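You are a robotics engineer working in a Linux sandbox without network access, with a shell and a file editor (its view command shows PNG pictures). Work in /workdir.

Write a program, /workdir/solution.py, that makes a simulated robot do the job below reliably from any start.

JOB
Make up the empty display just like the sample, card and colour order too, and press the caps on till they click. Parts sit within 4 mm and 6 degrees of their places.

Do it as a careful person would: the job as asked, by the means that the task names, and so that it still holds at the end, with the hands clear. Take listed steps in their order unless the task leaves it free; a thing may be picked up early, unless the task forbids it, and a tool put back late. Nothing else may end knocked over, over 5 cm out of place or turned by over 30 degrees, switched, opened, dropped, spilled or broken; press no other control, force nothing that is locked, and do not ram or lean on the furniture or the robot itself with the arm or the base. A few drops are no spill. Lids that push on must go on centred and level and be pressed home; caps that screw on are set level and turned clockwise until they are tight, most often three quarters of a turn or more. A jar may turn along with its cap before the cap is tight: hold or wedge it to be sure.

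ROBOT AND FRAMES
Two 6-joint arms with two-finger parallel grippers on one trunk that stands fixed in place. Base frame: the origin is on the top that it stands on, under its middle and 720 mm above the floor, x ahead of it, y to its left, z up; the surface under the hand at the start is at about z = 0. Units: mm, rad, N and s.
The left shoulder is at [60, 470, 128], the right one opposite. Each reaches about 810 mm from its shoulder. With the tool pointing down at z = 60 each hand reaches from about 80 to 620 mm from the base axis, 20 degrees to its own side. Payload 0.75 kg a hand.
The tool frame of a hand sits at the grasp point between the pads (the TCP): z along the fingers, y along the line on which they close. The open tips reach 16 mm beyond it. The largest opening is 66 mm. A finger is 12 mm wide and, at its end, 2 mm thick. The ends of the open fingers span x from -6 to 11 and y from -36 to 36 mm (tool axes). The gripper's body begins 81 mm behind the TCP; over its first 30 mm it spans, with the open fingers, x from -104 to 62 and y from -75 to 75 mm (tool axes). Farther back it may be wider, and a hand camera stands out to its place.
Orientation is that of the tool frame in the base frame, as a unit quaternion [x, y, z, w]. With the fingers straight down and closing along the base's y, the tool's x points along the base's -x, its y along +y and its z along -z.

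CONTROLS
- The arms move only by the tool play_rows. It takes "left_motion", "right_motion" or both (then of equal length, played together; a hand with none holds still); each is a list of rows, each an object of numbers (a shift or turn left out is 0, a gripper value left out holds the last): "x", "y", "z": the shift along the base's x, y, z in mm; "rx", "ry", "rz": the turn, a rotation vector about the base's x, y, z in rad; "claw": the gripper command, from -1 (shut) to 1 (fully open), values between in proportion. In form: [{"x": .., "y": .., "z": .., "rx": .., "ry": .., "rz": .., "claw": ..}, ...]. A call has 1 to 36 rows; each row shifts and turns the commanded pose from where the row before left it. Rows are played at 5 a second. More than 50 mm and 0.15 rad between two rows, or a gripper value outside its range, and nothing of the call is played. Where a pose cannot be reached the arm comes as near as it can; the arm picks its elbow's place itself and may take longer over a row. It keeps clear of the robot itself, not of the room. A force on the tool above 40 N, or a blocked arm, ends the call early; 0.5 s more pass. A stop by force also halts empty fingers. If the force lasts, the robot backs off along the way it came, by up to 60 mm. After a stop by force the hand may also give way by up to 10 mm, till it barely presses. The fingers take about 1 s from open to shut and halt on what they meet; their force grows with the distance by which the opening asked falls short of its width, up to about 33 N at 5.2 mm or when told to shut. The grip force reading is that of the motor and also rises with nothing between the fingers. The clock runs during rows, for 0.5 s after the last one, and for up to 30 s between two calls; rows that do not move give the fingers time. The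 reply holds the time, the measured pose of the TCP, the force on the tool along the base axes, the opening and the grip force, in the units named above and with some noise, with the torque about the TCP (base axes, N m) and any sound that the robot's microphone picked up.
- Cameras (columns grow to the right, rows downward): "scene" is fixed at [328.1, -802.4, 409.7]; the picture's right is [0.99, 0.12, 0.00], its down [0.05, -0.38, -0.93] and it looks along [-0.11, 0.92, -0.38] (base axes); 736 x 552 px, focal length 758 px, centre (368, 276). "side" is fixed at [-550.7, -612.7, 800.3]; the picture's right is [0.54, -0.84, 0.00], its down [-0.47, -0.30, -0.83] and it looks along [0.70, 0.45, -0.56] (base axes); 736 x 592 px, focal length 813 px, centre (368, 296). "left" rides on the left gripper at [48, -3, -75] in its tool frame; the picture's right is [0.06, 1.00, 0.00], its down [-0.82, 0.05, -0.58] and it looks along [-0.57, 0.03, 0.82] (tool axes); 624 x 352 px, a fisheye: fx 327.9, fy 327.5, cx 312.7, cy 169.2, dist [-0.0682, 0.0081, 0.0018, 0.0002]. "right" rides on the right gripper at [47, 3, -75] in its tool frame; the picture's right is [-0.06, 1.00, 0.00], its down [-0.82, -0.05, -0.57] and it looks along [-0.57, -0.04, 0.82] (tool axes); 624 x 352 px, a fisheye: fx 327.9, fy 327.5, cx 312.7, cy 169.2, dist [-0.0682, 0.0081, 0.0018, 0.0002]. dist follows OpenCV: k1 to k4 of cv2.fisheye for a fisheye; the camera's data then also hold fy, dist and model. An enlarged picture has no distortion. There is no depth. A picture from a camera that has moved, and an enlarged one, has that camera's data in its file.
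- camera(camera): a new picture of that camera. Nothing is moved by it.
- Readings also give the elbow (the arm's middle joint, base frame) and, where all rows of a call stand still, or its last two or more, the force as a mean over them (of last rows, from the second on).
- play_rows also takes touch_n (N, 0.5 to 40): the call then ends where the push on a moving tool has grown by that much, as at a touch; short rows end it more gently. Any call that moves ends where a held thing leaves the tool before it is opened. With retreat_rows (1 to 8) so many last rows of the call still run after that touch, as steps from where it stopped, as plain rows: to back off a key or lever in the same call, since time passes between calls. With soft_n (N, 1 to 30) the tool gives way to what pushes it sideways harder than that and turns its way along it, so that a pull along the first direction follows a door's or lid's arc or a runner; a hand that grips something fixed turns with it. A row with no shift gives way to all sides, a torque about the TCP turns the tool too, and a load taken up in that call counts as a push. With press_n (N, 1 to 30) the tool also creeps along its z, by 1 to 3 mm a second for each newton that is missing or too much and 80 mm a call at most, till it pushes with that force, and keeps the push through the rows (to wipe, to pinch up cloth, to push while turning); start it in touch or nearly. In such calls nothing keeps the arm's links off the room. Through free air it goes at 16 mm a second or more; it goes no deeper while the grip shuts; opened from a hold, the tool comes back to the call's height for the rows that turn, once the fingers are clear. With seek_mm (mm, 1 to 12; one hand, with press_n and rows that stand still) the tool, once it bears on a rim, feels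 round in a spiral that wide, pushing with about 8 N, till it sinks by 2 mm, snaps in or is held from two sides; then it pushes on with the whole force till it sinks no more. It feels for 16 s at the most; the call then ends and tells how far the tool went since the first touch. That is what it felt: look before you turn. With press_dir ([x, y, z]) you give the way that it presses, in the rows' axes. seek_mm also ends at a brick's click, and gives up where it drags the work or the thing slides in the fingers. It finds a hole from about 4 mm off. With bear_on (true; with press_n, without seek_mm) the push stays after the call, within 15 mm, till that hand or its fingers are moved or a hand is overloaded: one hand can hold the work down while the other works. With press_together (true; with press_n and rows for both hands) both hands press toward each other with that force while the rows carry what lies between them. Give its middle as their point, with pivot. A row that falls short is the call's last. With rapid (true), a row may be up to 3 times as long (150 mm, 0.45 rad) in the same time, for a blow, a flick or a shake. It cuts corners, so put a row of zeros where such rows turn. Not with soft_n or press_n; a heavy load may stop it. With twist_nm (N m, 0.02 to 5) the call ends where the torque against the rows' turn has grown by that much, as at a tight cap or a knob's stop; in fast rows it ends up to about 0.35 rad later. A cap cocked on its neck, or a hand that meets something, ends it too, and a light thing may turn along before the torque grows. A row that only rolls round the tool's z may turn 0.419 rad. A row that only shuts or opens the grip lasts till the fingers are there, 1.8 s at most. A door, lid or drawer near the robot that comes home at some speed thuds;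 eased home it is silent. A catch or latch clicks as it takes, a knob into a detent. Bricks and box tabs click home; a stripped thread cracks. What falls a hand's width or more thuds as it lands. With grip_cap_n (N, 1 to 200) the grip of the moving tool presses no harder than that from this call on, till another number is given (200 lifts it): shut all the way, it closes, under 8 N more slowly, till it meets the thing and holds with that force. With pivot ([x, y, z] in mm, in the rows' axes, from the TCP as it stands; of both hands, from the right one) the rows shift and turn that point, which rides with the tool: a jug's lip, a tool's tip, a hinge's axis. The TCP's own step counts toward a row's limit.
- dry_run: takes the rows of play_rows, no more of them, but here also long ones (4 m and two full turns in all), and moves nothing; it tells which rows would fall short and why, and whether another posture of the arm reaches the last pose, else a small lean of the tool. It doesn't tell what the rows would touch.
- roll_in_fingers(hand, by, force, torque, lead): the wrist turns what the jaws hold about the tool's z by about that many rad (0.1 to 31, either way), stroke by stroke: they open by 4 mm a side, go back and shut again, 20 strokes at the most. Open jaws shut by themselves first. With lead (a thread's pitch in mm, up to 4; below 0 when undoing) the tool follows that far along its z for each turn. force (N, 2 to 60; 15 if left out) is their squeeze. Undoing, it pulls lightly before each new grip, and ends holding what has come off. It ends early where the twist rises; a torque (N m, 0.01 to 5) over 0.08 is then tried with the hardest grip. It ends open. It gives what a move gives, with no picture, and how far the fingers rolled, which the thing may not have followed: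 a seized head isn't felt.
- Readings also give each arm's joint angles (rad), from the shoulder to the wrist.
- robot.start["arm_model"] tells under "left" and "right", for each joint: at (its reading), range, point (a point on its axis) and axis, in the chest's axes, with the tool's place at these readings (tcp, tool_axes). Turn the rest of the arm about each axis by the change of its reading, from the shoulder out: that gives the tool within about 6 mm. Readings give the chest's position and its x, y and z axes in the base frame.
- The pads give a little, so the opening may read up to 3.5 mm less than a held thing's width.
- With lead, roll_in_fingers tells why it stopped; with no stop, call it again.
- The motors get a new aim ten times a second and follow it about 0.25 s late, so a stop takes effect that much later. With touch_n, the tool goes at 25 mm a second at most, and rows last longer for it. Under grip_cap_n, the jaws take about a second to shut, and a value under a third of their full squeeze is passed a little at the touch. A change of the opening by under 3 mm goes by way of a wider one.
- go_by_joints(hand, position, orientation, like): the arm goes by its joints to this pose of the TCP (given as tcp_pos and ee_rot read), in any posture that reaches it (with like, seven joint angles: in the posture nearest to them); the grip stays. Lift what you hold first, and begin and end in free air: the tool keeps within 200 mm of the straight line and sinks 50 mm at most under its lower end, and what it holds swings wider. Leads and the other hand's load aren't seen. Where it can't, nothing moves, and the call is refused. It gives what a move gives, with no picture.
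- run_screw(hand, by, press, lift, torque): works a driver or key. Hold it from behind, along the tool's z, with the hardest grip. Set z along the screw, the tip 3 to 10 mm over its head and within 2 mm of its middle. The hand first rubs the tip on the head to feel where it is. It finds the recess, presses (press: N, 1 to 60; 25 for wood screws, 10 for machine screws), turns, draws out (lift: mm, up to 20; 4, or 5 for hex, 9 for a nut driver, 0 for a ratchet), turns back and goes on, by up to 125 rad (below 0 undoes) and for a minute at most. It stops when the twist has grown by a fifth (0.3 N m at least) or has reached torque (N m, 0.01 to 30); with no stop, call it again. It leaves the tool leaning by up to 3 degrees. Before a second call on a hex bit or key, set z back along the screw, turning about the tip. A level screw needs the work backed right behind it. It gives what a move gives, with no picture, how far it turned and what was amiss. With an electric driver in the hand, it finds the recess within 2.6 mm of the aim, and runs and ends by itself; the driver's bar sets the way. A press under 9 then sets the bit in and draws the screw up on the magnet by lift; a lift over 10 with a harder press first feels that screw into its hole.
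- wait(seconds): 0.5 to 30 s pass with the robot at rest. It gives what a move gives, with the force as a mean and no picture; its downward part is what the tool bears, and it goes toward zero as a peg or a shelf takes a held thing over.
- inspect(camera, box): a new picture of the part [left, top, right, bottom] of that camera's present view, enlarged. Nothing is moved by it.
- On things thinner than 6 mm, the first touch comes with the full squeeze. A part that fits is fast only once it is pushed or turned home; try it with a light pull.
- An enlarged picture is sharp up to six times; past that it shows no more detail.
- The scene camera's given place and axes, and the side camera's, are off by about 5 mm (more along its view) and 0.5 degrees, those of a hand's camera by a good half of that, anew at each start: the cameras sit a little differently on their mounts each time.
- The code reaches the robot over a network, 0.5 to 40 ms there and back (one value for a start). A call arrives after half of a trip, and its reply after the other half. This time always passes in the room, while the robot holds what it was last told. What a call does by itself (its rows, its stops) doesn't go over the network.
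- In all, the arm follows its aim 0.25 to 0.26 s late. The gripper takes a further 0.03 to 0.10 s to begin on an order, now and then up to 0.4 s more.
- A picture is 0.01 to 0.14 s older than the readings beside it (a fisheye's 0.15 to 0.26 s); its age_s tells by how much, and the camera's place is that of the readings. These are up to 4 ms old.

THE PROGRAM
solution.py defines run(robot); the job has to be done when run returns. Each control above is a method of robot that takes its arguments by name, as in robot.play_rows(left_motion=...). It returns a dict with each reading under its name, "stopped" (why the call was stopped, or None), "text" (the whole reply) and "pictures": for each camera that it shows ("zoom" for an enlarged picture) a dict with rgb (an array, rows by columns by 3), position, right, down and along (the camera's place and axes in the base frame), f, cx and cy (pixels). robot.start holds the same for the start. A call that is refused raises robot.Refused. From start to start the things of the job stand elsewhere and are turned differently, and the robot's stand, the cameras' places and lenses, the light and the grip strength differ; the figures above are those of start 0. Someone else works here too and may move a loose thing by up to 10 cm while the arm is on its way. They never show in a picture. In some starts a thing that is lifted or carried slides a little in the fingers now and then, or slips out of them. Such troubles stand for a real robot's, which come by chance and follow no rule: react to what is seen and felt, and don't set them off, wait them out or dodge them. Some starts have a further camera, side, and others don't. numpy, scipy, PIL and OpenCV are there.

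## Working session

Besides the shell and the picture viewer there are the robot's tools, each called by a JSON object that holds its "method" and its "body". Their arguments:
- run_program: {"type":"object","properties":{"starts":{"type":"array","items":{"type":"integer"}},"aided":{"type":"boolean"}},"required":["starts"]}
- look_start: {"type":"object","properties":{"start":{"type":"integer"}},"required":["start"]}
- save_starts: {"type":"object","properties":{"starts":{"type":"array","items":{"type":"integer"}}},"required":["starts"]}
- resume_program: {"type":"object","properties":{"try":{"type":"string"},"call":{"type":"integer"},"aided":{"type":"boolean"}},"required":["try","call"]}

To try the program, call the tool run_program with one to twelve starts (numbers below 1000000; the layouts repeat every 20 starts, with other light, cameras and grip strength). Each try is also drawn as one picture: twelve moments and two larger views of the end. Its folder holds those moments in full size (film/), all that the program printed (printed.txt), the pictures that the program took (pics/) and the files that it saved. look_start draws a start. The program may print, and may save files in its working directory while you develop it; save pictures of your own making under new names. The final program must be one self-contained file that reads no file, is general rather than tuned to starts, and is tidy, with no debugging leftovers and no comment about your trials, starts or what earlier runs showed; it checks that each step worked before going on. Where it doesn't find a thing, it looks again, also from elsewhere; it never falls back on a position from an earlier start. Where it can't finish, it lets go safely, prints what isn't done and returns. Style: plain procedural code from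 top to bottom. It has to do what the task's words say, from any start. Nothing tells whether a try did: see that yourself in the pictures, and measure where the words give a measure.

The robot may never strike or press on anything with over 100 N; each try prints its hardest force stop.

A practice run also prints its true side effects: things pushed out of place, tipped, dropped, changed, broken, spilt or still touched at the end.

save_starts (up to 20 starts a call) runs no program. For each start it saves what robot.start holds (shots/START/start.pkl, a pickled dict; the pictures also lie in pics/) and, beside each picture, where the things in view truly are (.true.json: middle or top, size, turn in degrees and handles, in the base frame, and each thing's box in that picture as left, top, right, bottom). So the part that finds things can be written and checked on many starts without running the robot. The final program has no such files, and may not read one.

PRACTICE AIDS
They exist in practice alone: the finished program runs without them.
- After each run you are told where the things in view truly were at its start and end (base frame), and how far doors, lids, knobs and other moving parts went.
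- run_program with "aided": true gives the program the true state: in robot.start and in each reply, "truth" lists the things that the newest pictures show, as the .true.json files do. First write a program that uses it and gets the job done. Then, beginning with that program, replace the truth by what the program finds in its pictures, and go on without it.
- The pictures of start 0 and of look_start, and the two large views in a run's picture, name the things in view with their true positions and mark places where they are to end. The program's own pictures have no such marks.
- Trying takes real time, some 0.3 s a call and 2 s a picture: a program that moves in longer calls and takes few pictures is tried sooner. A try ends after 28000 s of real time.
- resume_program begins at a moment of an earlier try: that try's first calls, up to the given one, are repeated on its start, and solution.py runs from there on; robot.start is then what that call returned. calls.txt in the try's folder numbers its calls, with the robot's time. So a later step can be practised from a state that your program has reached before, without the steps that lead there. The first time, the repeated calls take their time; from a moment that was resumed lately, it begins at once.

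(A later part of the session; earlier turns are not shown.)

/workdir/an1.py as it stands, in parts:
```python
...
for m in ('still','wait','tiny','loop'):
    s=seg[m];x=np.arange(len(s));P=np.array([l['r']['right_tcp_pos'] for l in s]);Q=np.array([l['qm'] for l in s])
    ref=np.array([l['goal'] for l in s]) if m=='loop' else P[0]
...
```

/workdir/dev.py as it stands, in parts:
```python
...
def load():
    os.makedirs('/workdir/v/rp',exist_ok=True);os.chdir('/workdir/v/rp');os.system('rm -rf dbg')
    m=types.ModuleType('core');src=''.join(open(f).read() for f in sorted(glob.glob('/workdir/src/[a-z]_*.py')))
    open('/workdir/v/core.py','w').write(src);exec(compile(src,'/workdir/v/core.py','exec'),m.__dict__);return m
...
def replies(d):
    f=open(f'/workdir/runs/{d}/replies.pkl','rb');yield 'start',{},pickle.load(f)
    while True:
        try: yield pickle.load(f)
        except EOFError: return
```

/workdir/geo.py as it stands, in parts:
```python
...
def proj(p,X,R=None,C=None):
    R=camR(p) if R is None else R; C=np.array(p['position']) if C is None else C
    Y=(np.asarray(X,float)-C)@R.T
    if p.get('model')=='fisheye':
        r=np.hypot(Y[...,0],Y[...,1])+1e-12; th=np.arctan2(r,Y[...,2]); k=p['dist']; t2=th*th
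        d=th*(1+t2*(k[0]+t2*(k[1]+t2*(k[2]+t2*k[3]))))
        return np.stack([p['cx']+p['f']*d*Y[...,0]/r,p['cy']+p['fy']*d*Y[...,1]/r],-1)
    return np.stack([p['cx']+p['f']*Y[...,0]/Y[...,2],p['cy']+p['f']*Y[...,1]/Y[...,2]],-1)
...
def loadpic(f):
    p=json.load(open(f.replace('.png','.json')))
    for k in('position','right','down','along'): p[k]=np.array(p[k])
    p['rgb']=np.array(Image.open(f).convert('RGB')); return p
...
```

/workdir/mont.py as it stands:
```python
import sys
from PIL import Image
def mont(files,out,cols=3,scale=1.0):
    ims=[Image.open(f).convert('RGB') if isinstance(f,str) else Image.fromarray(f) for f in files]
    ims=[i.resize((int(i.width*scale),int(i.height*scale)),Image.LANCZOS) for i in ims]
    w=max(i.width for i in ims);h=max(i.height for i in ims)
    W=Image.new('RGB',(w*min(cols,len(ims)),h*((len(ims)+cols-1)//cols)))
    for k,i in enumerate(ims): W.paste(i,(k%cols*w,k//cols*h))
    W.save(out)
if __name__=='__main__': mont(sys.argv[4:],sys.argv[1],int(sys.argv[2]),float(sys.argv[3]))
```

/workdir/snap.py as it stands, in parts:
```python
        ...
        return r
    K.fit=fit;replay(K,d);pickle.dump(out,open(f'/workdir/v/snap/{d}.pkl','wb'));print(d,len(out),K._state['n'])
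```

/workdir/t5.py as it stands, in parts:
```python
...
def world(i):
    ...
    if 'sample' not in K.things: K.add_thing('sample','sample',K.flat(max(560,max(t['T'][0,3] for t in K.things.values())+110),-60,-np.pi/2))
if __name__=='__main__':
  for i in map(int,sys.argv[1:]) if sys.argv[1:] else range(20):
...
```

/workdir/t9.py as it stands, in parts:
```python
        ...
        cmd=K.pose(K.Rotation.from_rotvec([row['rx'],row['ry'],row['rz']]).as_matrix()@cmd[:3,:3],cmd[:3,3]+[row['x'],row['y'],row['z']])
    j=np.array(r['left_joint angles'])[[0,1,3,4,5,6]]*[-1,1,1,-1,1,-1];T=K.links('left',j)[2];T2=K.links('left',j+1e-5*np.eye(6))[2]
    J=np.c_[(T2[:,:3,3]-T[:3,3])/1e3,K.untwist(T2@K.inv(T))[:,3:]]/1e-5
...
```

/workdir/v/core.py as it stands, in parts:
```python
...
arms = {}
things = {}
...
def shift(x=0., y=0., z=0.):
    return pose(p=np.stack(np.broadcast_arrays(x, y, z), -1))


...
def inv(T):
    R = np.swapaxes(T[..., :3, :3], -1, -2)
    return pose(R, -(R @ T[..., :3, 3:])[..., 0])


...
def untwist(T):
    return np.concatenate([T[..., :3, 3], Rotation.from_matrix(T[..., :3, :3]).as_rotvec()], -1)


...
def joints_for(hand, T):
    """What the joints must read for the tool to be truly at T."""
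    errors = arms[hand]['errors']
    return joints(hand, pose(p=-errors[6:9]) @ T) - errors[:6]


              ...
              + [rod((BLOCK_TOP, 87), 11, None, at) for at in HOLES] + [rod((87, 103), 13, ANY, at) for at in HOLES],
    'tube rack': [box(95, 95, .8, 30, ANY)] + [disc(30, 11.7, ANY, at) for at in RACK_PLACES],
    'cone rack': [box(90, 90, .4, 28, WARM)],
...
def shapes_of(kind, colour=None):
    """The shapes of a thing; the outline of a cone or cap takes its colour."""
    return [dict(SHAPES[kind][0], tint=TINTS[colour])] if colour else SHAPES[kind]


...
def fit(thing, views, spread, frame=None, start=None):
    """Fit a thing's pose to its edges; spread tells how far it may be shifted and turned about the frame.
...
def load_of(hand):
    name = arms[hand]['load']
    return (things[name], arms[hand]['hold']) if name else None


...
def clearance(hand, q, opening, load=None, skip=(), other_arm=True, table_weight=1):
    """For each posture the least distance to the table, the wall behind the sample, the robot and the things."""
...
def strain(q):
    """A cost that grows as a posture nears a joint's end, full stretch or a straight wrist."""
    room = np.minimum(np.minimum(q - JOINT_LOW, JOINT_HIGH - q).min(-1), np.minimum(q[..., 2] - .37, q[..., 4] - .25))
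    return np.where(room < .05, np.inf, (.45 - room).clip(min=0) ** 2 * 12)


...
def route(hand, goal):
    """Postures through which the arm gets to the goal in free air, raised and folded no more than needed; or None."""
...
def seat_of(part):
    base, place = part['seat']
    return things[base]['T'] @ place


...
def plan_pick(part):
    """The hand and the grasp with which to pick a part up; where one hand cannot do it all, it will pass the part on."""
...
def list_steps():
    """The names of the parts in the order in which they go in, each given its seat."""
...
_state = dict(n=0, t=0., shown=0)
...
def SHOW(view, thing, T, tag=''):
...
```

```bash
cd /workdir && cat > t13.py <<'E'
"refit held tubes of snapshots with the present model"
from dev import *
K=load()
def restore(s):
    K.things.clear();K.things.update(s['things']);K.arms.clear();K.arms.update(s['arms'])
    for t in K.things.values(): t['shapes']=K.shapes_of(t['kind'],t['colour'])
    for v in s['views']: v['img']=v['img'].astype(np.float32)
if __name__=='__main__':
  for d in sys.argv[2:]:
    for s in pickle.load(open(f'/workdir/v/snap/{d}.pkl','rb')):
        if s['name'].startswith('tube ') and s['name']!='tube rack' and sys.argv[1] in s['by']:
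            restore(s);r=K.fit(K.things[s['name']],s['views'],s['spread'],s['frame'],s['start'])
            print(d,s['n'],s['name'],'old %.2f new %.2f'%(s['res']['share'],r['share']),r['count'],K.untwist(K.inv(s['res']['T'])@r['T'])*np.repeat([1,57.3],3))
            K._state['n']=s['n']
            for v in s['views']: K.SHOW(v,K.things[s['name']],r['T'],d[-1])
E
python3 t13.py measure_held 015_start2 015_start8 015_start4 015_start1 015_start7
```

```text
015_start2 54 tube 1 old 0.60 new 0.67 386 [-1.59  0.08 -1.11 -0.01  0.76 -0.  ]
015_start2 61 tube 1 old 0.61 new 0.65 375 [-0.26  0.04 -1.25  0.2   0.09  0.  ]
015_start2 68 tube 1 old 0.64 new 0.69 372 [ 0.    0.09 -1.48  0.28 -0.04 -0.  ]
015_start2 80 tube 1 old 0.64 new 0.66 375 [ 0.01  0.27 -1.47  0.39 -0.08 -0.  ]
015_start2 92 tube 1 old 0.70 new 0.69 378 [-0.    0.11 -1.41  0.29 -0.06 -0.  ]
015_start2 100 tube 1 old 0.61 new 0.66 376 [-0.01  0.08 -1.39  0.25 -0.07 -0.  ]
015_start2 109 tube 1 old 0.67 new 0.70 376 [ 0.04  0.07 -1.45  0.26 -0.08 -0.  ]
015_start2 119 tube 1 old 0.69 new 0.68 377 [-0.07  0.13 -1.34  0.28 -0.01 -0.  ]
015_start2 130 tube 1 old 0.69 new 0.68 374 [-0.13  0.13 -1.33  0.28  0.02 -0.  ]
015_start8 54 tube 1 old 0.55 new 0.60 376 [ 0.05  0.12 -0.94  0.25 -0.14 -0.01]
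015_start8 64 tube 1 old 0.56 new 0.65 361 [ 0.05  0.18 -0.38  0.17 -0.08 -0.  ]
015_start8 76 tube 1 old 0.59 new 0.66 363 [-0.05  0.18 -0.53  0.14 -0.08 -0.  ]
015_start8 89 tube 1 old 0.60 new 0.66 360 [ 0.    0.16 -0.89  0.19 -0.14 -0.  ]
015_start8 99 tube 1 old 0.55 new 0.65 363 [ 0.01  0.17 -0.33  0.13 -0.07  0.  ]
015_start8 110 tube 1 old 0.63 new 0.65 363 [ 0.17  0.14 -0.66  0.13 -0.19  0.  ]
015_start8 122 tube 1 old 0.54 new 0.68 368 [ 0.03  0.14 -0.24  0.12 -0.05  0.  ]
015_start8 135 tube 1 old 0.57 new 0.67 372 [ 0.    0.12 -0.38  0.12 -0.05  0.  ]
015_start8 142 tube 1 old 0.59 new 0.67 377 [-0.02  0.11 -0.39  0.12 -0.03  0.  ]
015_start4 57 tube 1 old 0.47 new 0.53 325 [0.15 0.76 0.61 0.38 0.01 0.  ]
015_start4 64 tube 1 old 0.52 new 0.63 379 [ 0.06 -0.08 -0.33 -0.02 -0.09 -0.  ]
015_start4 89 tube 2 old 0.68 new 0.49 329 [ 1.03 -2.54 -3.36 -0.55 -0.2   0.04]
015_start4 98 tube 2 old 0.75 new 0.77 433 [-0.   -0.03 -0.23 -0.03 -0.01 -0.  ]
015_start4 127 tube 3 old 0.47 new 0.53 214 [ 0.01 -0.04 -1.13  0.05 -0.08 -0.  ]
015_start4 134 tube 3 old 0.72 new 0.69 284 [-0.18 -0.15 -1.46 -0.    0.08  0.  ]
015_start4 166 tube 4 old 0.66 new 0.69 298 [ 0.38 -0.54 -1.18 -0.27 -0.28 -0.  ]
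015_start4 175 tube 4 old 0.67 new 0.69 285 [ 0.14 -0.18 -1.33 -0.05 -0.13  0.  ]
015_start4 187 tube 4 old 0.70 new 0.71 291 [ 0.15 -0.16 -1.31 -0.05 -0.13  0.  ]
015_start4 199 tube 4 old 0.73 new 0.69 288 [-0.02  0.03 -1.56  0.03 -0.05 -0.  ]
015_start1 57 tube 1 old 0.36 new 0.57 436 [-0.24  0.02 -0.69 -0.29  1.28 -0.01]
015_start1 64 tube 1 old 0.60 new 0.69 429 [ 0.13  0.01 -1.15 -0.   -0.24 -0.  ]
015_start1 91 tube 2 old 0.67 new 0.68 333 [ 0.01 -0.02 -0.41 -0.   -0.06 -0.  ]
015_start1 98 tube 2 old 0.62 new 0.51 385 [ 0.29 -0.28  1.06 -0.07 -0.02 -0.  ]
015_start1 126 tube 3 old 0.66 new 0.68 346 [ 0.    0.02 -0.43  0.06  0.04 -0.  ]
015_start7 58 tube 1 old 0.49 new 0.55 321 [ 0.94  0.87 -0.68  0.68 -0.6  -0.  ]
015_start7 65 tube 1 old 0.63 new 0.63 431 [-0.03  0.09 -1.45  0.24  0.03 -0.  ]
015_start7 91 tube 2 old 0.65 new 0.52 240 [ 0.85  0.98  0.25  0.55 -0.53  0.01]
015_start7 99 tube 2 old 0.50 new 0.58 380 [ 0.56  0.63  1.11  0.16 -0.16  0.  ]
015_start7 124 tube 3 old 0.45 new 0.61 322 [-0.64  0.28 -1.    0.26  0.2  -0.  ]
015_start7 130 tube 3 old 0.65 new 0.62 361 [-0.18  0.07 -1.32  0.21  0.01  0.  ]
015_start7 136 tube 3 old 0.60 new 0.67 361 [ 0.16  0.04 -0.21  0.06 -0.1   0.  ]
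```

```bash
cd /workdir && for s in 1 3 5 6 7 4; do echo start $s; sed -n '/PLAN tube 1/,/PLAN brown cone/p' runs/015_start$s/log.txt | grep "PLAN tube\|dip to\|BLOCK" | cut -c1-70 | sed 's/\[[0-9]* [0-9]*s\]//' | awk '{printf "%s |", $0} /PLAN/{printf "\n"}'; echo; done | sed 's/dip to//g; s/  */ /g' | cut -c1-330
```

```text
start 1
 PLAN tube 1 0.01 0.01 left 10.00 [-3.84 0.27 88.44] |
 [-0.93 2.17 -8.46 0.84 1.29 -0.38] | PLAN tube 2 0.01 0.01 left 10.00 [-3.77 0.8 88.44] |
 [ 1.68 0.14 -5.11 0.01 -0.95 0.01] | PLAN tube 3 0.01 0.01 left 10.00 [ 2.15 -3.19 88.44] |
 [-1.53 1.66 -7.38 0.77 1.28 0.01] | PLAN tube 4 0.01 0.01 left 10.00 [ 1.69 -3.46 88.44] |
 [-1.33 1.25 -5.8 0.91 1.53 -0.15] |
start 3
 PLAN tube 1 0.22 0.22 right 30.00 [-1.49 -5.98 86.68] |
 [ 0.66 1.82 -7.6 1.23 -0.79 -0.08] | PLAN tube 2 0.07 0.07 right 20.00 [-1.91 -4.72 87.66] |
 [ 0.31 1.74 -6.24 1.22 -0.35 -0.04] | PLAN tube 3 0.26 0.26 left 30.00 [ 3.45 5.11 86.68] |
 [ 0.72 0.72 -4.6 0.56 0.01 0.08] | PLAN tube 4 0.07 0.07 left 20.00 [ 1.57 4.84 87.66] |
 [-0.36 0.15 -6.77 0.12 0.24 -0.06] |
start 5
 PLAN tube 1 0.03 0.03 left 10.00 [ 3.85 0. 88.44] |
 [-0.01 -0.38 -4.95 -0.06 -0.41 -0.08] | PLAN tube 2 0.01 0.01 left 10.00 [ 3.27 -2.04 88.44] |
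 [ 0.93 -0.18 -1.73 0.08 -0.04 0.04] | [ 2.29 0.15 -12.75 0.11 -1.02 0.04] | PLAN tube 3 0.02 0.02 left 10.00 [-1.44 3.57 88.44] |
 [-0.94 0.45 -7.33 0.45 0.64 0.12] | PLAN tube 4 0.04 0.04 left 10.00 [ 1.69 -3.46 88.44] |
 [ 1.48 -0.38 -9.14 -0.29 -0.93 0.24] |
start 6
 PLAN tube 1 0.01 0.01 left 10.00 [-0.4 3.83 88.44] |
 [-0.61 -0.07 -1.17 0.21 0.31 -0.03] | [ -1.73 0.23 -11.82 0.73 0.98 0.05] | PLAN tube 2 0.07 0.07 left 20.00 [ 4.65 -2.07 87.66] |
 [-1.02 0.73 -0.55 0.18 -0.04 0.06] | [-2.94 1.41 -0.97 0.35 0.11 0.11] | BLOCKED tube 2 0 | [-2.62 0.21 1.28 0.19 0.41 0.26] | [-6.3 0.68 1.26 0.34 1.07 0.41] | BLOCKED tube 2 1 | [-1.19 1.21 -0.44 0.08 -0.02 -0.27] | [ -0.32 1.66 -12.11 0.27 -1.02 -0.17] | PLAN tube 3 0.25 0.25 left 30.00 [-1.49 -5.98 86.68] |
 [ 1.51 1.18 -0.62 0.2 -0.07 0.07] | [ 2.06 -0.52 -14.78 -0.93 -0.38 0.13] | PLAN tube 4 0.21 0.21 right 30.00 [ 0.22 -6.16 86.68] |
 [-0.2 -1.08 -8.79 -0.77 0.48 -0.26] |
start 7
 PLAN tube 1 0.01 0.01 left 10.00 [-2.37 -3.03 88.44] |
 [-0.38 -1.59 -8.87 -0.81 0.17 -0.17] | PLAN tube 2 0.01 0.01 left 10.00 [-1.93 -3.34 88.44] |
 [ 0.32 -2.85 -9. -0.97 -0.01 -0.11] | PLAN tube 3 0.01 0.01 left 10.00 [-1.93 -3.34 88.44] |
 [ 0.26 0.06 -2.51 -0.14 -0.31 0.08] | [-0.25 0.59 -2.66 0.03 -0.25 0.12] | BLOCKED tube 3 0 | [-0.35 0.29 -6.74 0.16 -0.47 -0.02] | PLAN tube 4 0.01 0.01 left 10.00 [-1.44 -3.57 88.44] |
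 [ 0.47 0.19 -3.15 0.17 -0.25 -0. ] | [-0.06 1.66 -3.57 0.64 -0.25 -0. ] | BLOCKED tube 4 0 | [ 0.8 1.07 -8.91 0.59 -0.79 0.02] |
start 4
 PLAN tube 1 0.01 0.01 left 10.00 [-2.37 -3.03 88.44] |
 [ 0.17 -0.1 -1.73 -0.09 0. 0.19] | [ -1.37 -0.7 -12.72 -0.4 1.02 0.17] | PLAN tube 2 0.07 0.07 left 20.00 [-3.13 -4.01 87.66] |
 [ 0.27 -0.7 -8.45 -0.31 0.37 0.01] | PLAN tube 3 0.23 0.23 left 30.00 [-6.15 -0.43 86.68] |
 [ -1.05 0.38 -10.17 0.32 0.66 0.19] | PLAN tube 4 0.78 0.78 left 30.00 [-4.99 -3.62 86.68] |
 [ 0.64 0.08 -2.84 0.16 0.02 -0.32] | [ 1.89 0.67 -3.14 0.18 -0.22 -0.38] | BLOCKED tube 4 0 | [-1.26 0.25 0.06 0.11 0.08 0.13] | [-0.09 0.54 -2.79 0.12 0.08 0.16] | BLOCKED tube 4 1 | [-0.2 -0.16 -2.48 0.13 0.22 -0.05] | [ 0.28 -0.26 -8.47 -0.02 0.51 -0.07] |
```

```bash
cd /workdir; for s in 1 3 5 6 7; do echo start $s; grep -v "^ \|Trace\|real" runs/015_start$s/log.txt | tail -n 9 | cut -c1-110; done; python3 mont.py v/a.png 3 .8 $(for s in 1 3 5 6; do ls runs/015_start$s/dbg/* | tail -1; done) $(ls runs/015_start5/dbg/*card* | tail -2)
```

```text
start 1
[312 572s] settle left 1 [1.81 0.07 0.61] [0.05 0.05 0.01]
[313 572s]   fit brown cap 0.66 117 [ 0.27  0.46  0.03  0.   -0.01  0.  ]
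[314 574s] settle left 1 [ 0.81  0.29 -0.03] [-0.    0.03  0.13]
[315 576s] gripped brown cap 25.30
[319 588s] watch right 2.16 [240.  25. 135.] 470.00
[322 593s]   block left 0.90 173 [-0.61  0.49  0.04  0.12  0.02 -0.05]
[322 593s]   block right 0.41 643 [ 0.76  2.08  0.01 -0.12 -0.35 -0.01]
<run_path>.Trouble: the block is not where it was

start 3
[455 752s]   fit card 1.00 219 [-1.13  1.46  0.58  0.48  0.1   0.31]
[458 758s] settle right 1 [-1.26 -0.71 -1.03] [ 0.24  0.01 -0.11]
[460 761s] settle right 2 [ 0.02 -0.38  1.22] [ 0.25 -0.21 -0.13]
[461 763s] gripped card 1.40
[467 781s] watch left 2.22 [150.  25.  45.] 470.00
[471 791s]   block right 0.69 138 [-0.25  0.31  0.24 -0.01 -0.02  0.07]
[471 791s]   block left 0.60 693 [ 0.04  1.53 -1.44  0.12  0.01 -0.04]
<run_path>.Trouble: the block is not where it was

start 5
[440 711s] gripped card 1.60
[444 722s] watch right 1.97 [300.  25.  45.] 380.00
[447 727s]   block left 0.56 25 [-0.06 -1.    0.12  0.    0.06  0.19]
[447 727s]   block right 0.93 606 [ 0.87  0.89  2.3   0.16 -0.2   0.2 ]
[447 727s]   fit card 0.87 142 [2.67 2.37 1.   0.7  0.07 0.13]
[450 732s] settle left 1 [-0.   -0.91 -1.32] [0.13 0.2  0.07]
[452 732s]   block left 0.50 78 [-0.75 -1.78  0.11 -0.15  0.26 -0.14]
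<run_path>.Trouble: the block is not where it was

start 6
[488 833s] dip from [-0.32 -0.29  4.53  0.17 -0.1   0.01]
[489 835s] dip to [-0.38 -2.71 -7.86 -0.87  0.36 -0.09]
[489 835s] going in [-0.38 -2.71 18.14 -0.87  0.36 -0.09]
[490 836s] going in [ 0.42 -0.3  12.75 -0.18 -0.01  0.05]
[491 838s] going in [-0.28 -0.23  6.85 -0.07  0.05  0.09]
[492 839s] going in [ 0.13 -0.56  3.78 -0.12 -0.01  0.02]
[498 845s]   block left 0.51 103 [ 0.2   0.15  0.03  0.01  0.   -0.01]
<run_path>.Trouble: the block is not where it was

start 7
[447 736s] PLAN card 0.26 0.26 left 20.00 [  5.09   0.   137.66]
[449 740s]   fit holder 1.00 117 [ 0.05  1.   -1.22 -0.    0.01 -0.06]
[449 740s]   fit card 0.93 168 [ 0.01 -0.09  0.09 -0.5  -0.05 -0.02]
[452 745s] settle left 1 [ 0.54  0.22 -0.22] [-0.05  0.2  -0.  ]
[453 745s]   fit card 0.88 160 [ 0.02 -0.05  0.03 -0.   -0.01 -0.04]
[457 750s] settle left 4 [-0.85  0.03  0.25] [ 0.26 -0.01 -0.07]
[458 752s] gripped card 1.30
<run_path>.Trouble: there is no free way for the left arm
```

View /workdir/v/a.png

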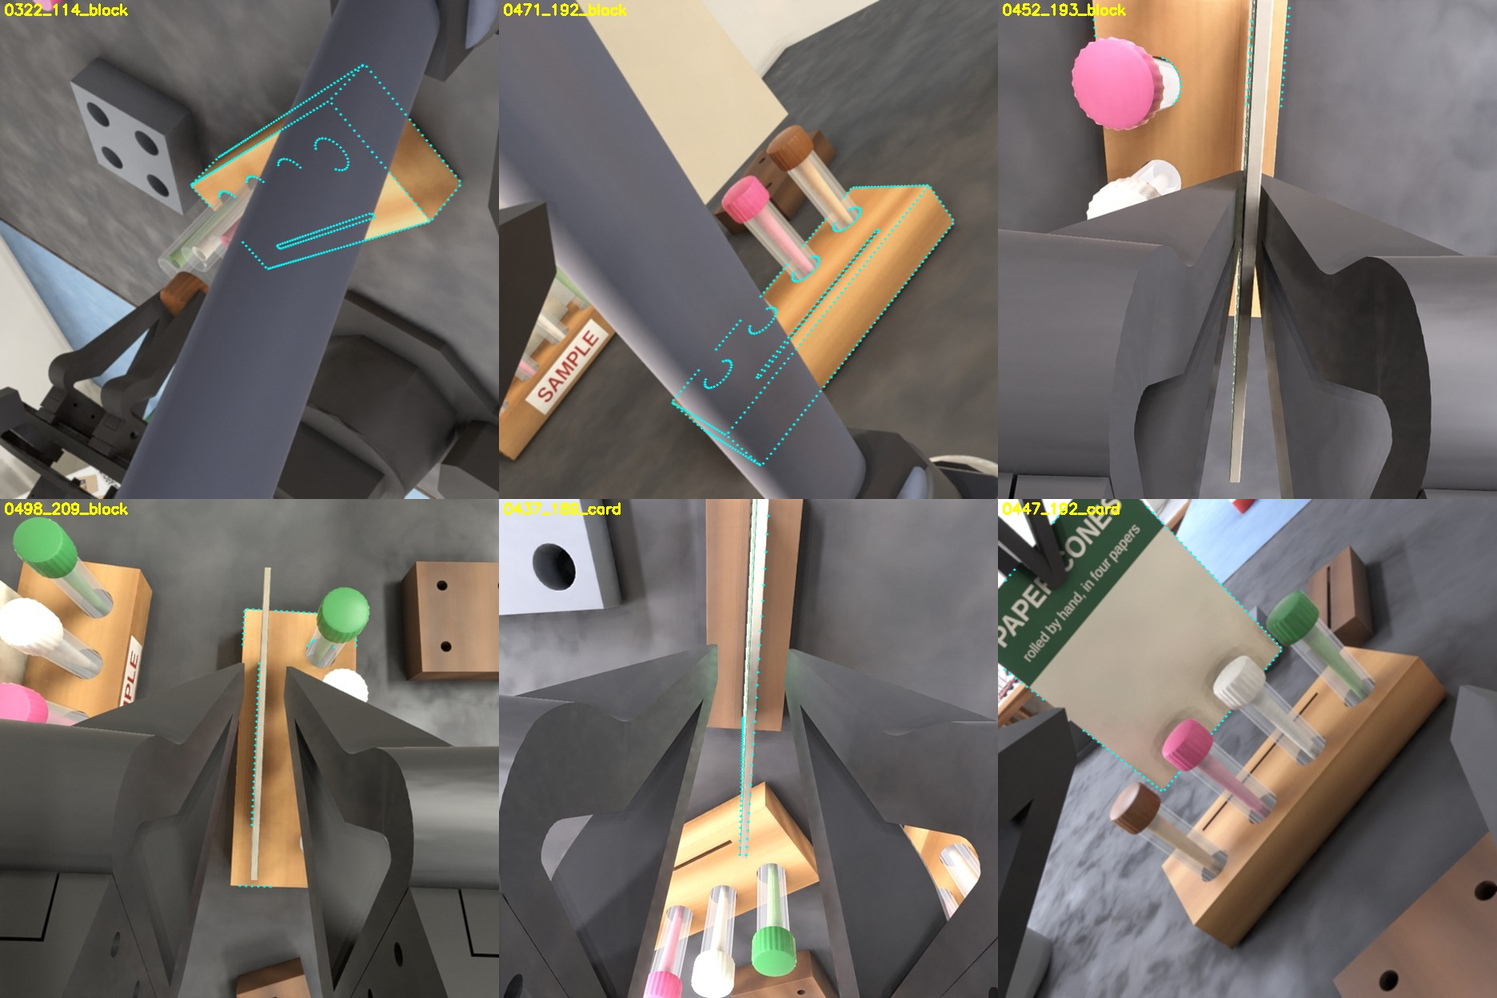

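```bash
cd /workdir && cat geo.py truth.py | head -40; ls shots/*/pics/*side.png | tr '\n' ' '; python3 mont.py v/a.png 3 .65 $(ls shots/*/pics/*side.png | head -3) shots/1/pics/*scene.png shots/3/pics/*scene.png shots/7/pics/*scene.png
```

```text
import numpy as np, cv2
from scipy.spatial.transform import Rotation as Rot
def camR(p): return np.array([p['right'],p['down'],p['along']],float)
def proj(p,X,R=None,C=None):
    R=camR(p) if R is None else R; C=np.array(p['position']) if C is None else C
    Y=(np.asarray(X,float)-C)@R.T
    if p.get('model')=='fisheye':
        r=np.hypot(Y[...,0],Y[...,1])+1e-12; th=np.arctan2(r,Y[...,2]); k=p['dist']; t2=th*th
        d=th*(1+t2*(k[0]+t2*(k[1]+t2*(k[2]+t2*k[3]))))
        return np.stack([p['cx']+p['f']*d*Y[...,0]/r,p['cy']+p['fy']*d*Y[...,1]/r],-1)
    return np.stack([p['cx']+p['f']*Y[...,0]/Y[...,2],p['cy']+p['f']*Y[...,1]/Y[...,2]],-1)
def boxlines(t,n=12):
    c=np.array(t['centre']);s=np.array(t['size'])/2;R=Rot.from_euler('z',t['yaw'],degrees=True).as_matrix()
    L=[]
    for ax in range(3):
        o=[a for a in range(3) if a!=ax]
        for i in(-1,1):
            for j in(-1,1):
                P=np.zeros((n,3));P[:,ax]=np.linspace(-1,1,n);P[:,o[0]]=i;P[:,o[1]]=j
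                L.append((P*s)@R.T+c)
    return L
import json
from PIL import Image
def loadpic(f):
    p=json.load(open(f.replace('.png','.json')))
    for k in('position','right','down','along'): p[k]=np.array(p[k])
    p['rgb']=np.array(Image.open(f).convert('RGB')); return p
def Rz(a): return Rot.from_euler('z',a).as_matrix()
def rectify(p,R,C,c,yaw,z,w,h,s=4):
    u,v=np.meshgrid((np.arange(int(w*s))+.5)/s-w/2,h/2-(np.arange(int(h*s))+.5)/s)
    X=np.stack([u,v,np.full_like(u,z)],-1)@Rz(yaw).T+[c[0],c[1],0]
    q=proj(p,X,R,C).astype(np.float32)
    return cv2.remap(p['rgb'],q[...,0]-.5,q[...,1]-.5,cv2.INTER_CUBIC)
import json,glob,pickle,numpy as np
def truth(i):
    T={}
    for f in sorted(glob.glob(f'shots/{i}/pics/*.true.json')):
        for t in json.load(open(f))['things']:
            T[(t['name'],tuple(t['centre']))]=t
    return list(T.values())
shots/0/pics/000_side.png shots/1/pics/000_side.png shots/10/pics/000_side.png shots/11/pics/000_side.png shots/12/pics/000_side.png shots/13/pics/000_side.png shots/14/pics/000_side.png shots/15/pics/000_side.png shots/16/pics/000_side.png shots/17/pics/000_side.png shots/18/pics/000_side.png shots/19/pics/000_side.png shots/2/pics/000_side.png shots/3/pics/000_side.png shots/4/pics/000_side.png shots/5/pics/000_side.png shots/6/pics/000_side.png shots/7/pics/000_side.png shots/8/pics/000_side.png shots/9/pics/000_side.png 
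```

View /workdir/v/a.png

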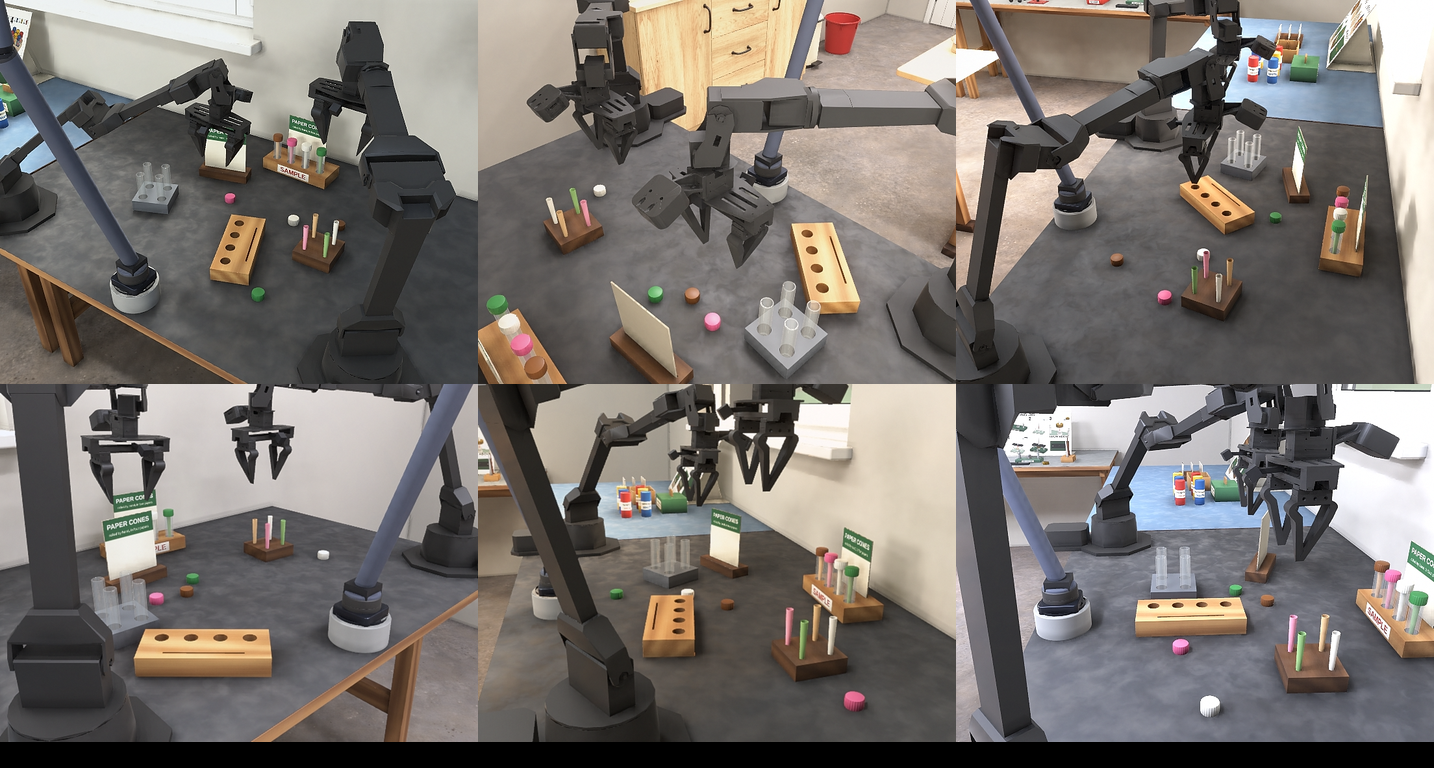

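```bash
cd /workdir && cat > t14.py <<'E'
from geo import *
from mont import mont
from scipy.optimize import least_squares
obs=[('shots/0/pics/000_side.png',[(205/1,395),(30,75)]),]
ims=[]
for f in ['shots/0/pics/000_side.png','shots/0/pics/000_scene.png','shots/1/pics/000_scene.png','shots/10/pics/000_side.png']:
    p=loadpic(f);im=p['rgb'].copy()
    for a,c in ((20,(255,0,0)),(25,(0,255,0)),(30,(255,255,0))):
        for s in range(0,600,25):
            X=np.array([0,0,100])+s*np.array([-np.sin(np.radians(a)),0,np.cos(np.radians(a))]);u=proj(p,X)
            cv2.circle(im,(int(u[0]),int(u[1])),2,c,-1)
            if a==25 and s%100==0: cv2.circle(im,(int(u[0]),int(u[1])),int(20*p['f']/((X-p['position'])@p['along'])),c,1)
    ims.append(im)
mont(ims,'v/a.png',2,.9)
E
python3 t14.py
```

```text
(no output)
```

View /workdir/v/a.png

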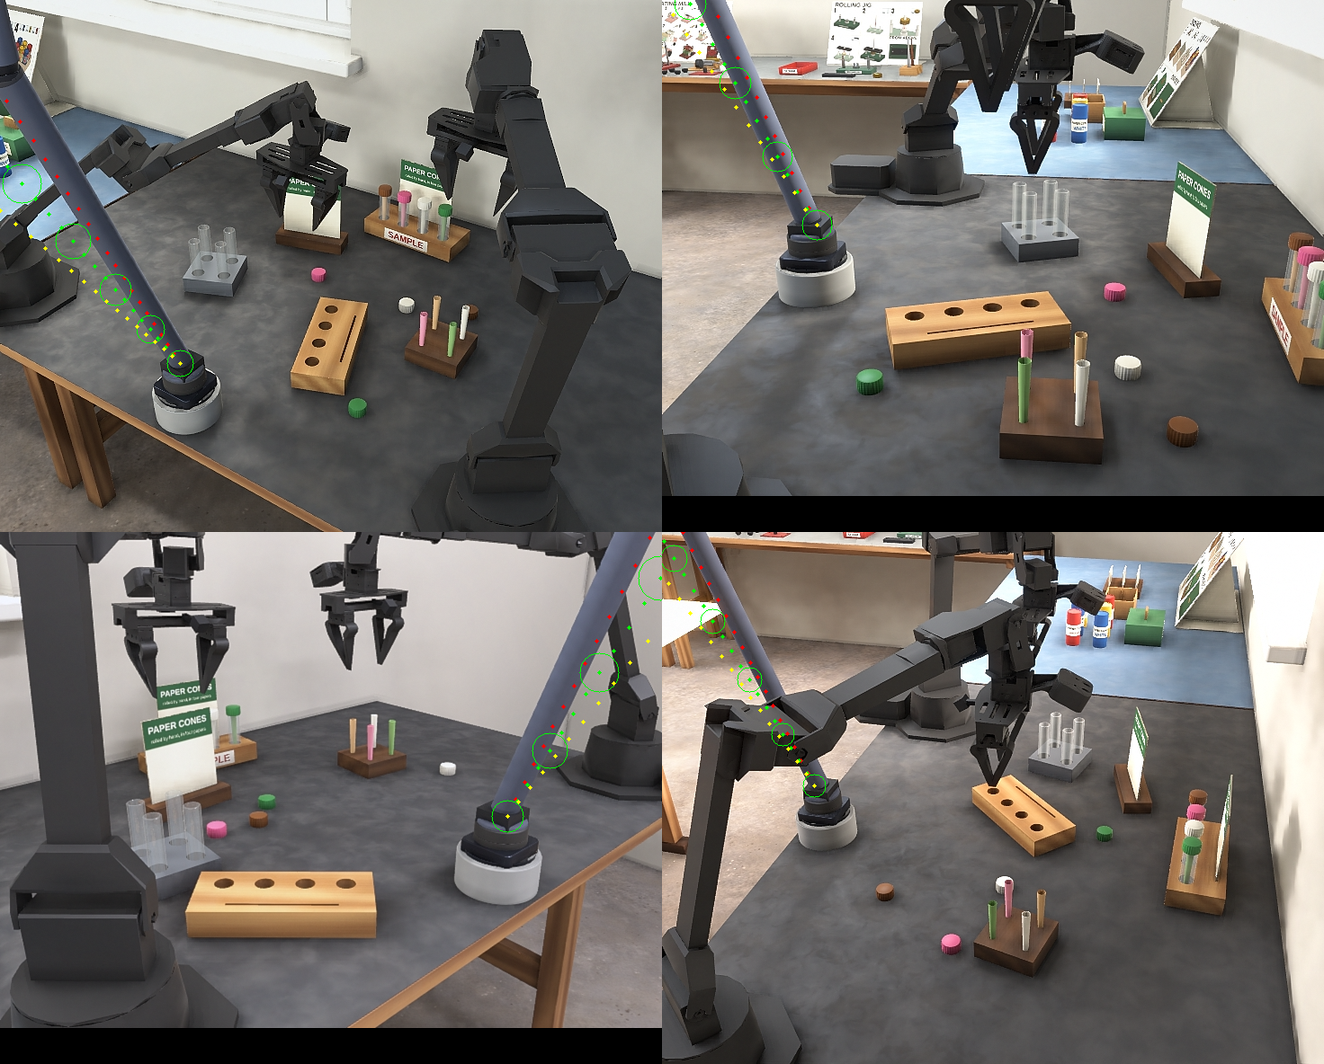

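```bash
cd /workdir && cat > t14.py <<'E'
from geo import *
from mont import mont
from scipy.optimize import least_squares
obs=[('shots/0/pics/000_side.png',[(20,90),(100,235),(168,345)]),('shots/0/pics/000_scene.png',[(52,30),(145,205)]),('shots/1/pics/000_scene.png',[(628,13),(518,262)]),('shots/10/pics/000_side.png',[(33,13),(100,140)])]
def res(x):
    d=np.array([x[2],x[3],1]);p0=np.array([x[0],x[1],100]);r=[]
    for f,us in obs:
        p=loadpic(f)
        for u in np.array(us)/.9:
            ray=p['along']+(u[0]-p['cx'])/p['f']*p['right']+(u[1]-p['cy'])/p['f']*p['down'];n=np.cross(ray,d);r.append((p['position']-p0)@n/np.linalg.norm(n))
    return r
s=least_squares(res,[0,0,-.4,0]);print(s.x,np.round(s.fun,1));x=s.x
ims=[]
for f in ['shots/%d/pics/000_%s.png'%(i,c) for i in (0,2,5,9,14,17) for c in ('side','scene')]:
    p=loadpic(f);im=p['rgb'].copy()
    for s in range(0,600,50):
        X=np.array([x[0],x[1],100])+s*np.array([x[2],x[3],1]);u=proj(p,X)
        cv2.circle(im,(int(u[0]),int(u[1])),int(20*p['f']/((X-p['position'])@p['along'])),(0,255,0),2)
    ims.append(im)
mont(ims,'v/a.png',4,.5)
E
python3 t14.py
```

```text
[-1.91083211  2.80681479 -0.32904504 -0.01792405] [  1.5  -2.5   1.5 -16.   -0.3  -7.9  -1.3   1.2   5.9]
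```

View /workdir/v/a.png

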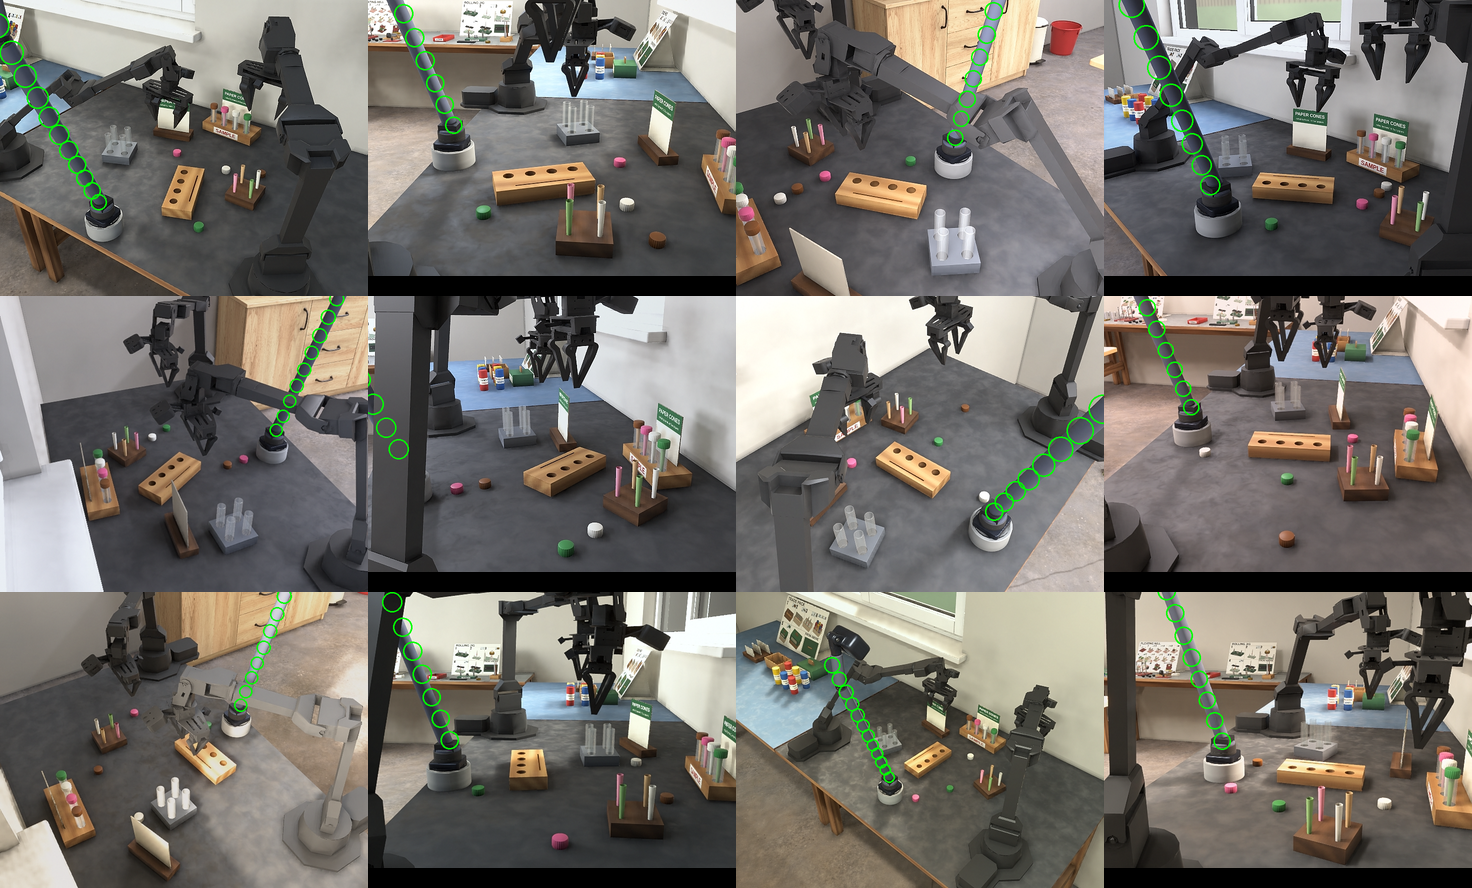

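```bash
cd /workdir; cat t5.py | head -30; grep -h "SEATED\|press\|heard" runs/015_start[3567]/log.txt | grep -v "tube\|cone" | cut -c1-90 | sed 's/\[[0-9]* [0-9]*s\]//' | tr '\n' '|' | sed 's/  */ /g'
```

```text
"planner feasibility on all layouts from truth"
from dev import *
K=load();os.chdir('/workdir');import truth
NM={'display block':'block','sample display':'sample','card holder':'holder','header card':'card'}
def world(i):
    K.things.clear();K.job.update(heard='',order=list(K.COLOURS));K.job['card turn']=0.;K.start_arms(truth.start(i));k=0
    for h in K.HANDS: K.arms[h]['q']=K.mirrored(h,K.PARK)
    for t in truth.truth(i):
        n=NM.get(t['name'],t['name']);kind=n if n in K.SHAPES else n.split()[-1]
        if n=='clear tube': k+=1;n=f'tube {k}'
        K.add_thing(n,kind,K.flat(*t['centre'][:2],np.radians(t['yaw']),t['foot_top_z'][0]))
    for r,c in (('tube rack','tube'),('cone rack','cone'),('holder','card')):
        P=[t for t in K.things.values() if t['kind']==c]
        if r not in K.things: K.add_thing(r,r,K.flat(*np.mean([p['T'][:2,3] for p in P],0),K.yaw_of(P[0]['T'])))
        for p in P: p['on']=r
    if 'sample' not in K.things: K.add_thing('sample','sample',K.flat(max(560,max(t['T'][0,3] for t in K.things.values())+110),-60,-np.pi/2))
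if __name__=='__main__':
  for i in map(int,sys.argv[1:]) if sys.argv[1:] else range(20):
    world(i);t=time.time();out=[]
    try: steps=K.list_steps()
    except KeyError as e: print(i,'missing',e);continue
    for n in steps:
        p=K.things[n]
        try:
            h,g=K.plan_pick(p);c=K.plan_direct(p,p['T'])[0];out.append('%s%d(%.1f)'%(h[0],round(np.degrees(np.arcsin(g[2,0]))),c))
        except K.Trouble: out.append('--')
        p['T']=K.seat_of(p);p['on']=p['seat'][0]
    print(i,*out,'%.0fs'%(time.time()-t),flush=True)
 TEXT heard: snap| SEATED brown cap True [ 0.74 0.28 0.1 -0.2 0.32 -0. ]| TEXT heard: snap| SEATED pink cap True [-0.32 -0.49 -0.1 0.17 -0.05 0. ]| TEXT heard: snap| press 5 -0.11| SEATED white cap True [-0.29 -0.16 0.2 0.05 -0.35 0. ]| TEXT heard: snap| SEATED green cap True [ 0.56 -0.36 0.39 0.1 -0.05 0. ]| TEXT heard: snap| SEATED brown cap True [ 0.23 1.04 0.34 -0.22 -0.38 0. ]| TEXT heard: snap| SEATED pink cap True [ 0.36 0.33 0.14 -0.01 0.71 0. ]| TEXT heard: snap| SEATED white cap True [-0.18 0.55 0.35 0.06 0. 0. ]| TEXT heard: snap| SEATED green cap True [0.16 1.07 0.46 0.1 0.44 0. ]| TEXT heard: snap| SEATED brown cap True [-0.58 -0.22 0.38 -0.13 -0.52 -0. ]| TEXT heard: snap| SEATED pink cap True [-0.55 0.34 0.65 -0.28 -0.06 -0. ]| TEXT heard: snap| SEATED white cap True [ 0.23 -0.23 0.4 -0.73 0.32 -0. ]| TEXT heard: snap| press 5 0.74| SEATED green cap True [ 0.03 -0.07 0.1 0.26 0.02 -0. ]| TEXT heard: snap| SEATED brown cap True [ 0.16 -0.18 -0.05 0.24 0.44 -0. ]| TEXT heard: snap| press 5 0.24| SEATED pink cap True [ 0.02 0.63 0.03 -0.42 0.33 0. ]| TEXT heard: snap| SEATED white cap True [ 0.09 -0.01 0.46 -0.23 0.14 0. ]| TEXT heard: snap| press 5 0.13| SEATED green cap True [-0.15 0.15 0.07 0.46 -0.49 -0. ]|
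```

```bash
cd /workdir && cat > t15.py <<'E'
from t5 import *
world(7);steps=K.list_steps()
for n in steps[:-1]:
    p=K.things[n];p['T']=K.seat_of(p);p['on']=p['seat'][0]
card=K.things['card'];h,g=K.plan_pick(card);print(h,g)
a=K.arms[h];a['q']=K.joints_for(h,K.shift(z=40)@card['T']@g);a.update(load='card',hold=K.inv(g),opening=1.3);card['on']=h;card['T']=K.shift(z=40)@card['T']
for z in (90,70,50,35):
    q=K.joints_for(h,K.seat_of(card)@K.shift(z=26+z)@g);print(z,a['q'],q,K.strain(q),K.clearance(h,np.array([a['q'],q]),1.3,K.load_of(h)),K.route(h,q))
E
python3 t15.py; grep "things" runs/015_start7/log.txt | cut -c1-300; python3 - <<'E'
from dev import *
R=list(replies('015_start7'));r=R[-1][2];print(r['left_joint angles'],r['right_joint angles'],r['right_tcp_pos'])
E
```

```text
left [[ -0.94   0.    -0.34   5.09]
 [  0.     1.     0.     0.  ]
 [  0.34   0.    -0.94 137.66]
 [  0.     0.     0.     1.  ]]
90 [-0.73  0.36  1.27  0.33  1.62  1.26] [-1.37  0.82  0.2   0.38  2.01  1.99] inf [21.   30.31] [array([-0.73, -0.66,  1.87,  0.33,  2.04,  1.26]), array([-1.37,  0.82,  0.2 ,  0.38,  2.01,  1.99]), array([-1.37,  0.82,  0.2 ,  0.38,  2.01,  1.99])]
70 [-0.73  0.36  1.27  0.33  1.62  1.26] [-1.37  0.71  0.48  0.35  1.85  1.92] 1.4071205526597728 [21.   28.17] [array([-0.73,  0.28,  1.27,  0.33,  1.7 ,  1.26]), array([-1.37,  0.63,  0.48,  0.35,  1.93,  1.92]), array([-1.37,  0.71,  0.48,  0.35,  1.85,  1.92])]
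50 [-0.73  0.36  1.27  0.33  1.62  1.26] [-1.37  0.65  0.65  0.34  1.74  1.88] 0.33240087705284926 [21.  28.3] None
35 [-0.73  0.36  1.27  0.33  1.62  1.26] [-1.37  0.63  0.75  0.34  1.68  1.86] 0.06519089939657881 [21.   28.15] None
[40 73s] things {'block': [235.7, -16.6, 0.0], 'sample': [624.0, -65.4, 0.0], 'cone rack': [407.3, -189.0, 0.0], 'holder': [432.1, 227.2, 0.0], 'tube rack': [210.9, 116.3, 0.0], 'card': [431.7, 227.9, 6.1], 'tube 1': [184.7, 92.6, 5.0], 'tube 2': [234.6, 90.0, 5.0], 'tube 3': [187.2, 142.5, 5.0], 't
    bring(things[name])
[0.754, 0.4, 0.0, 1.206, -0.41, 1.672, -1.281] [2.199, 0.178, 0.0, 2.236, -1.318, 1.67, -0.007] [62.1, -145.7, 170.7]
```

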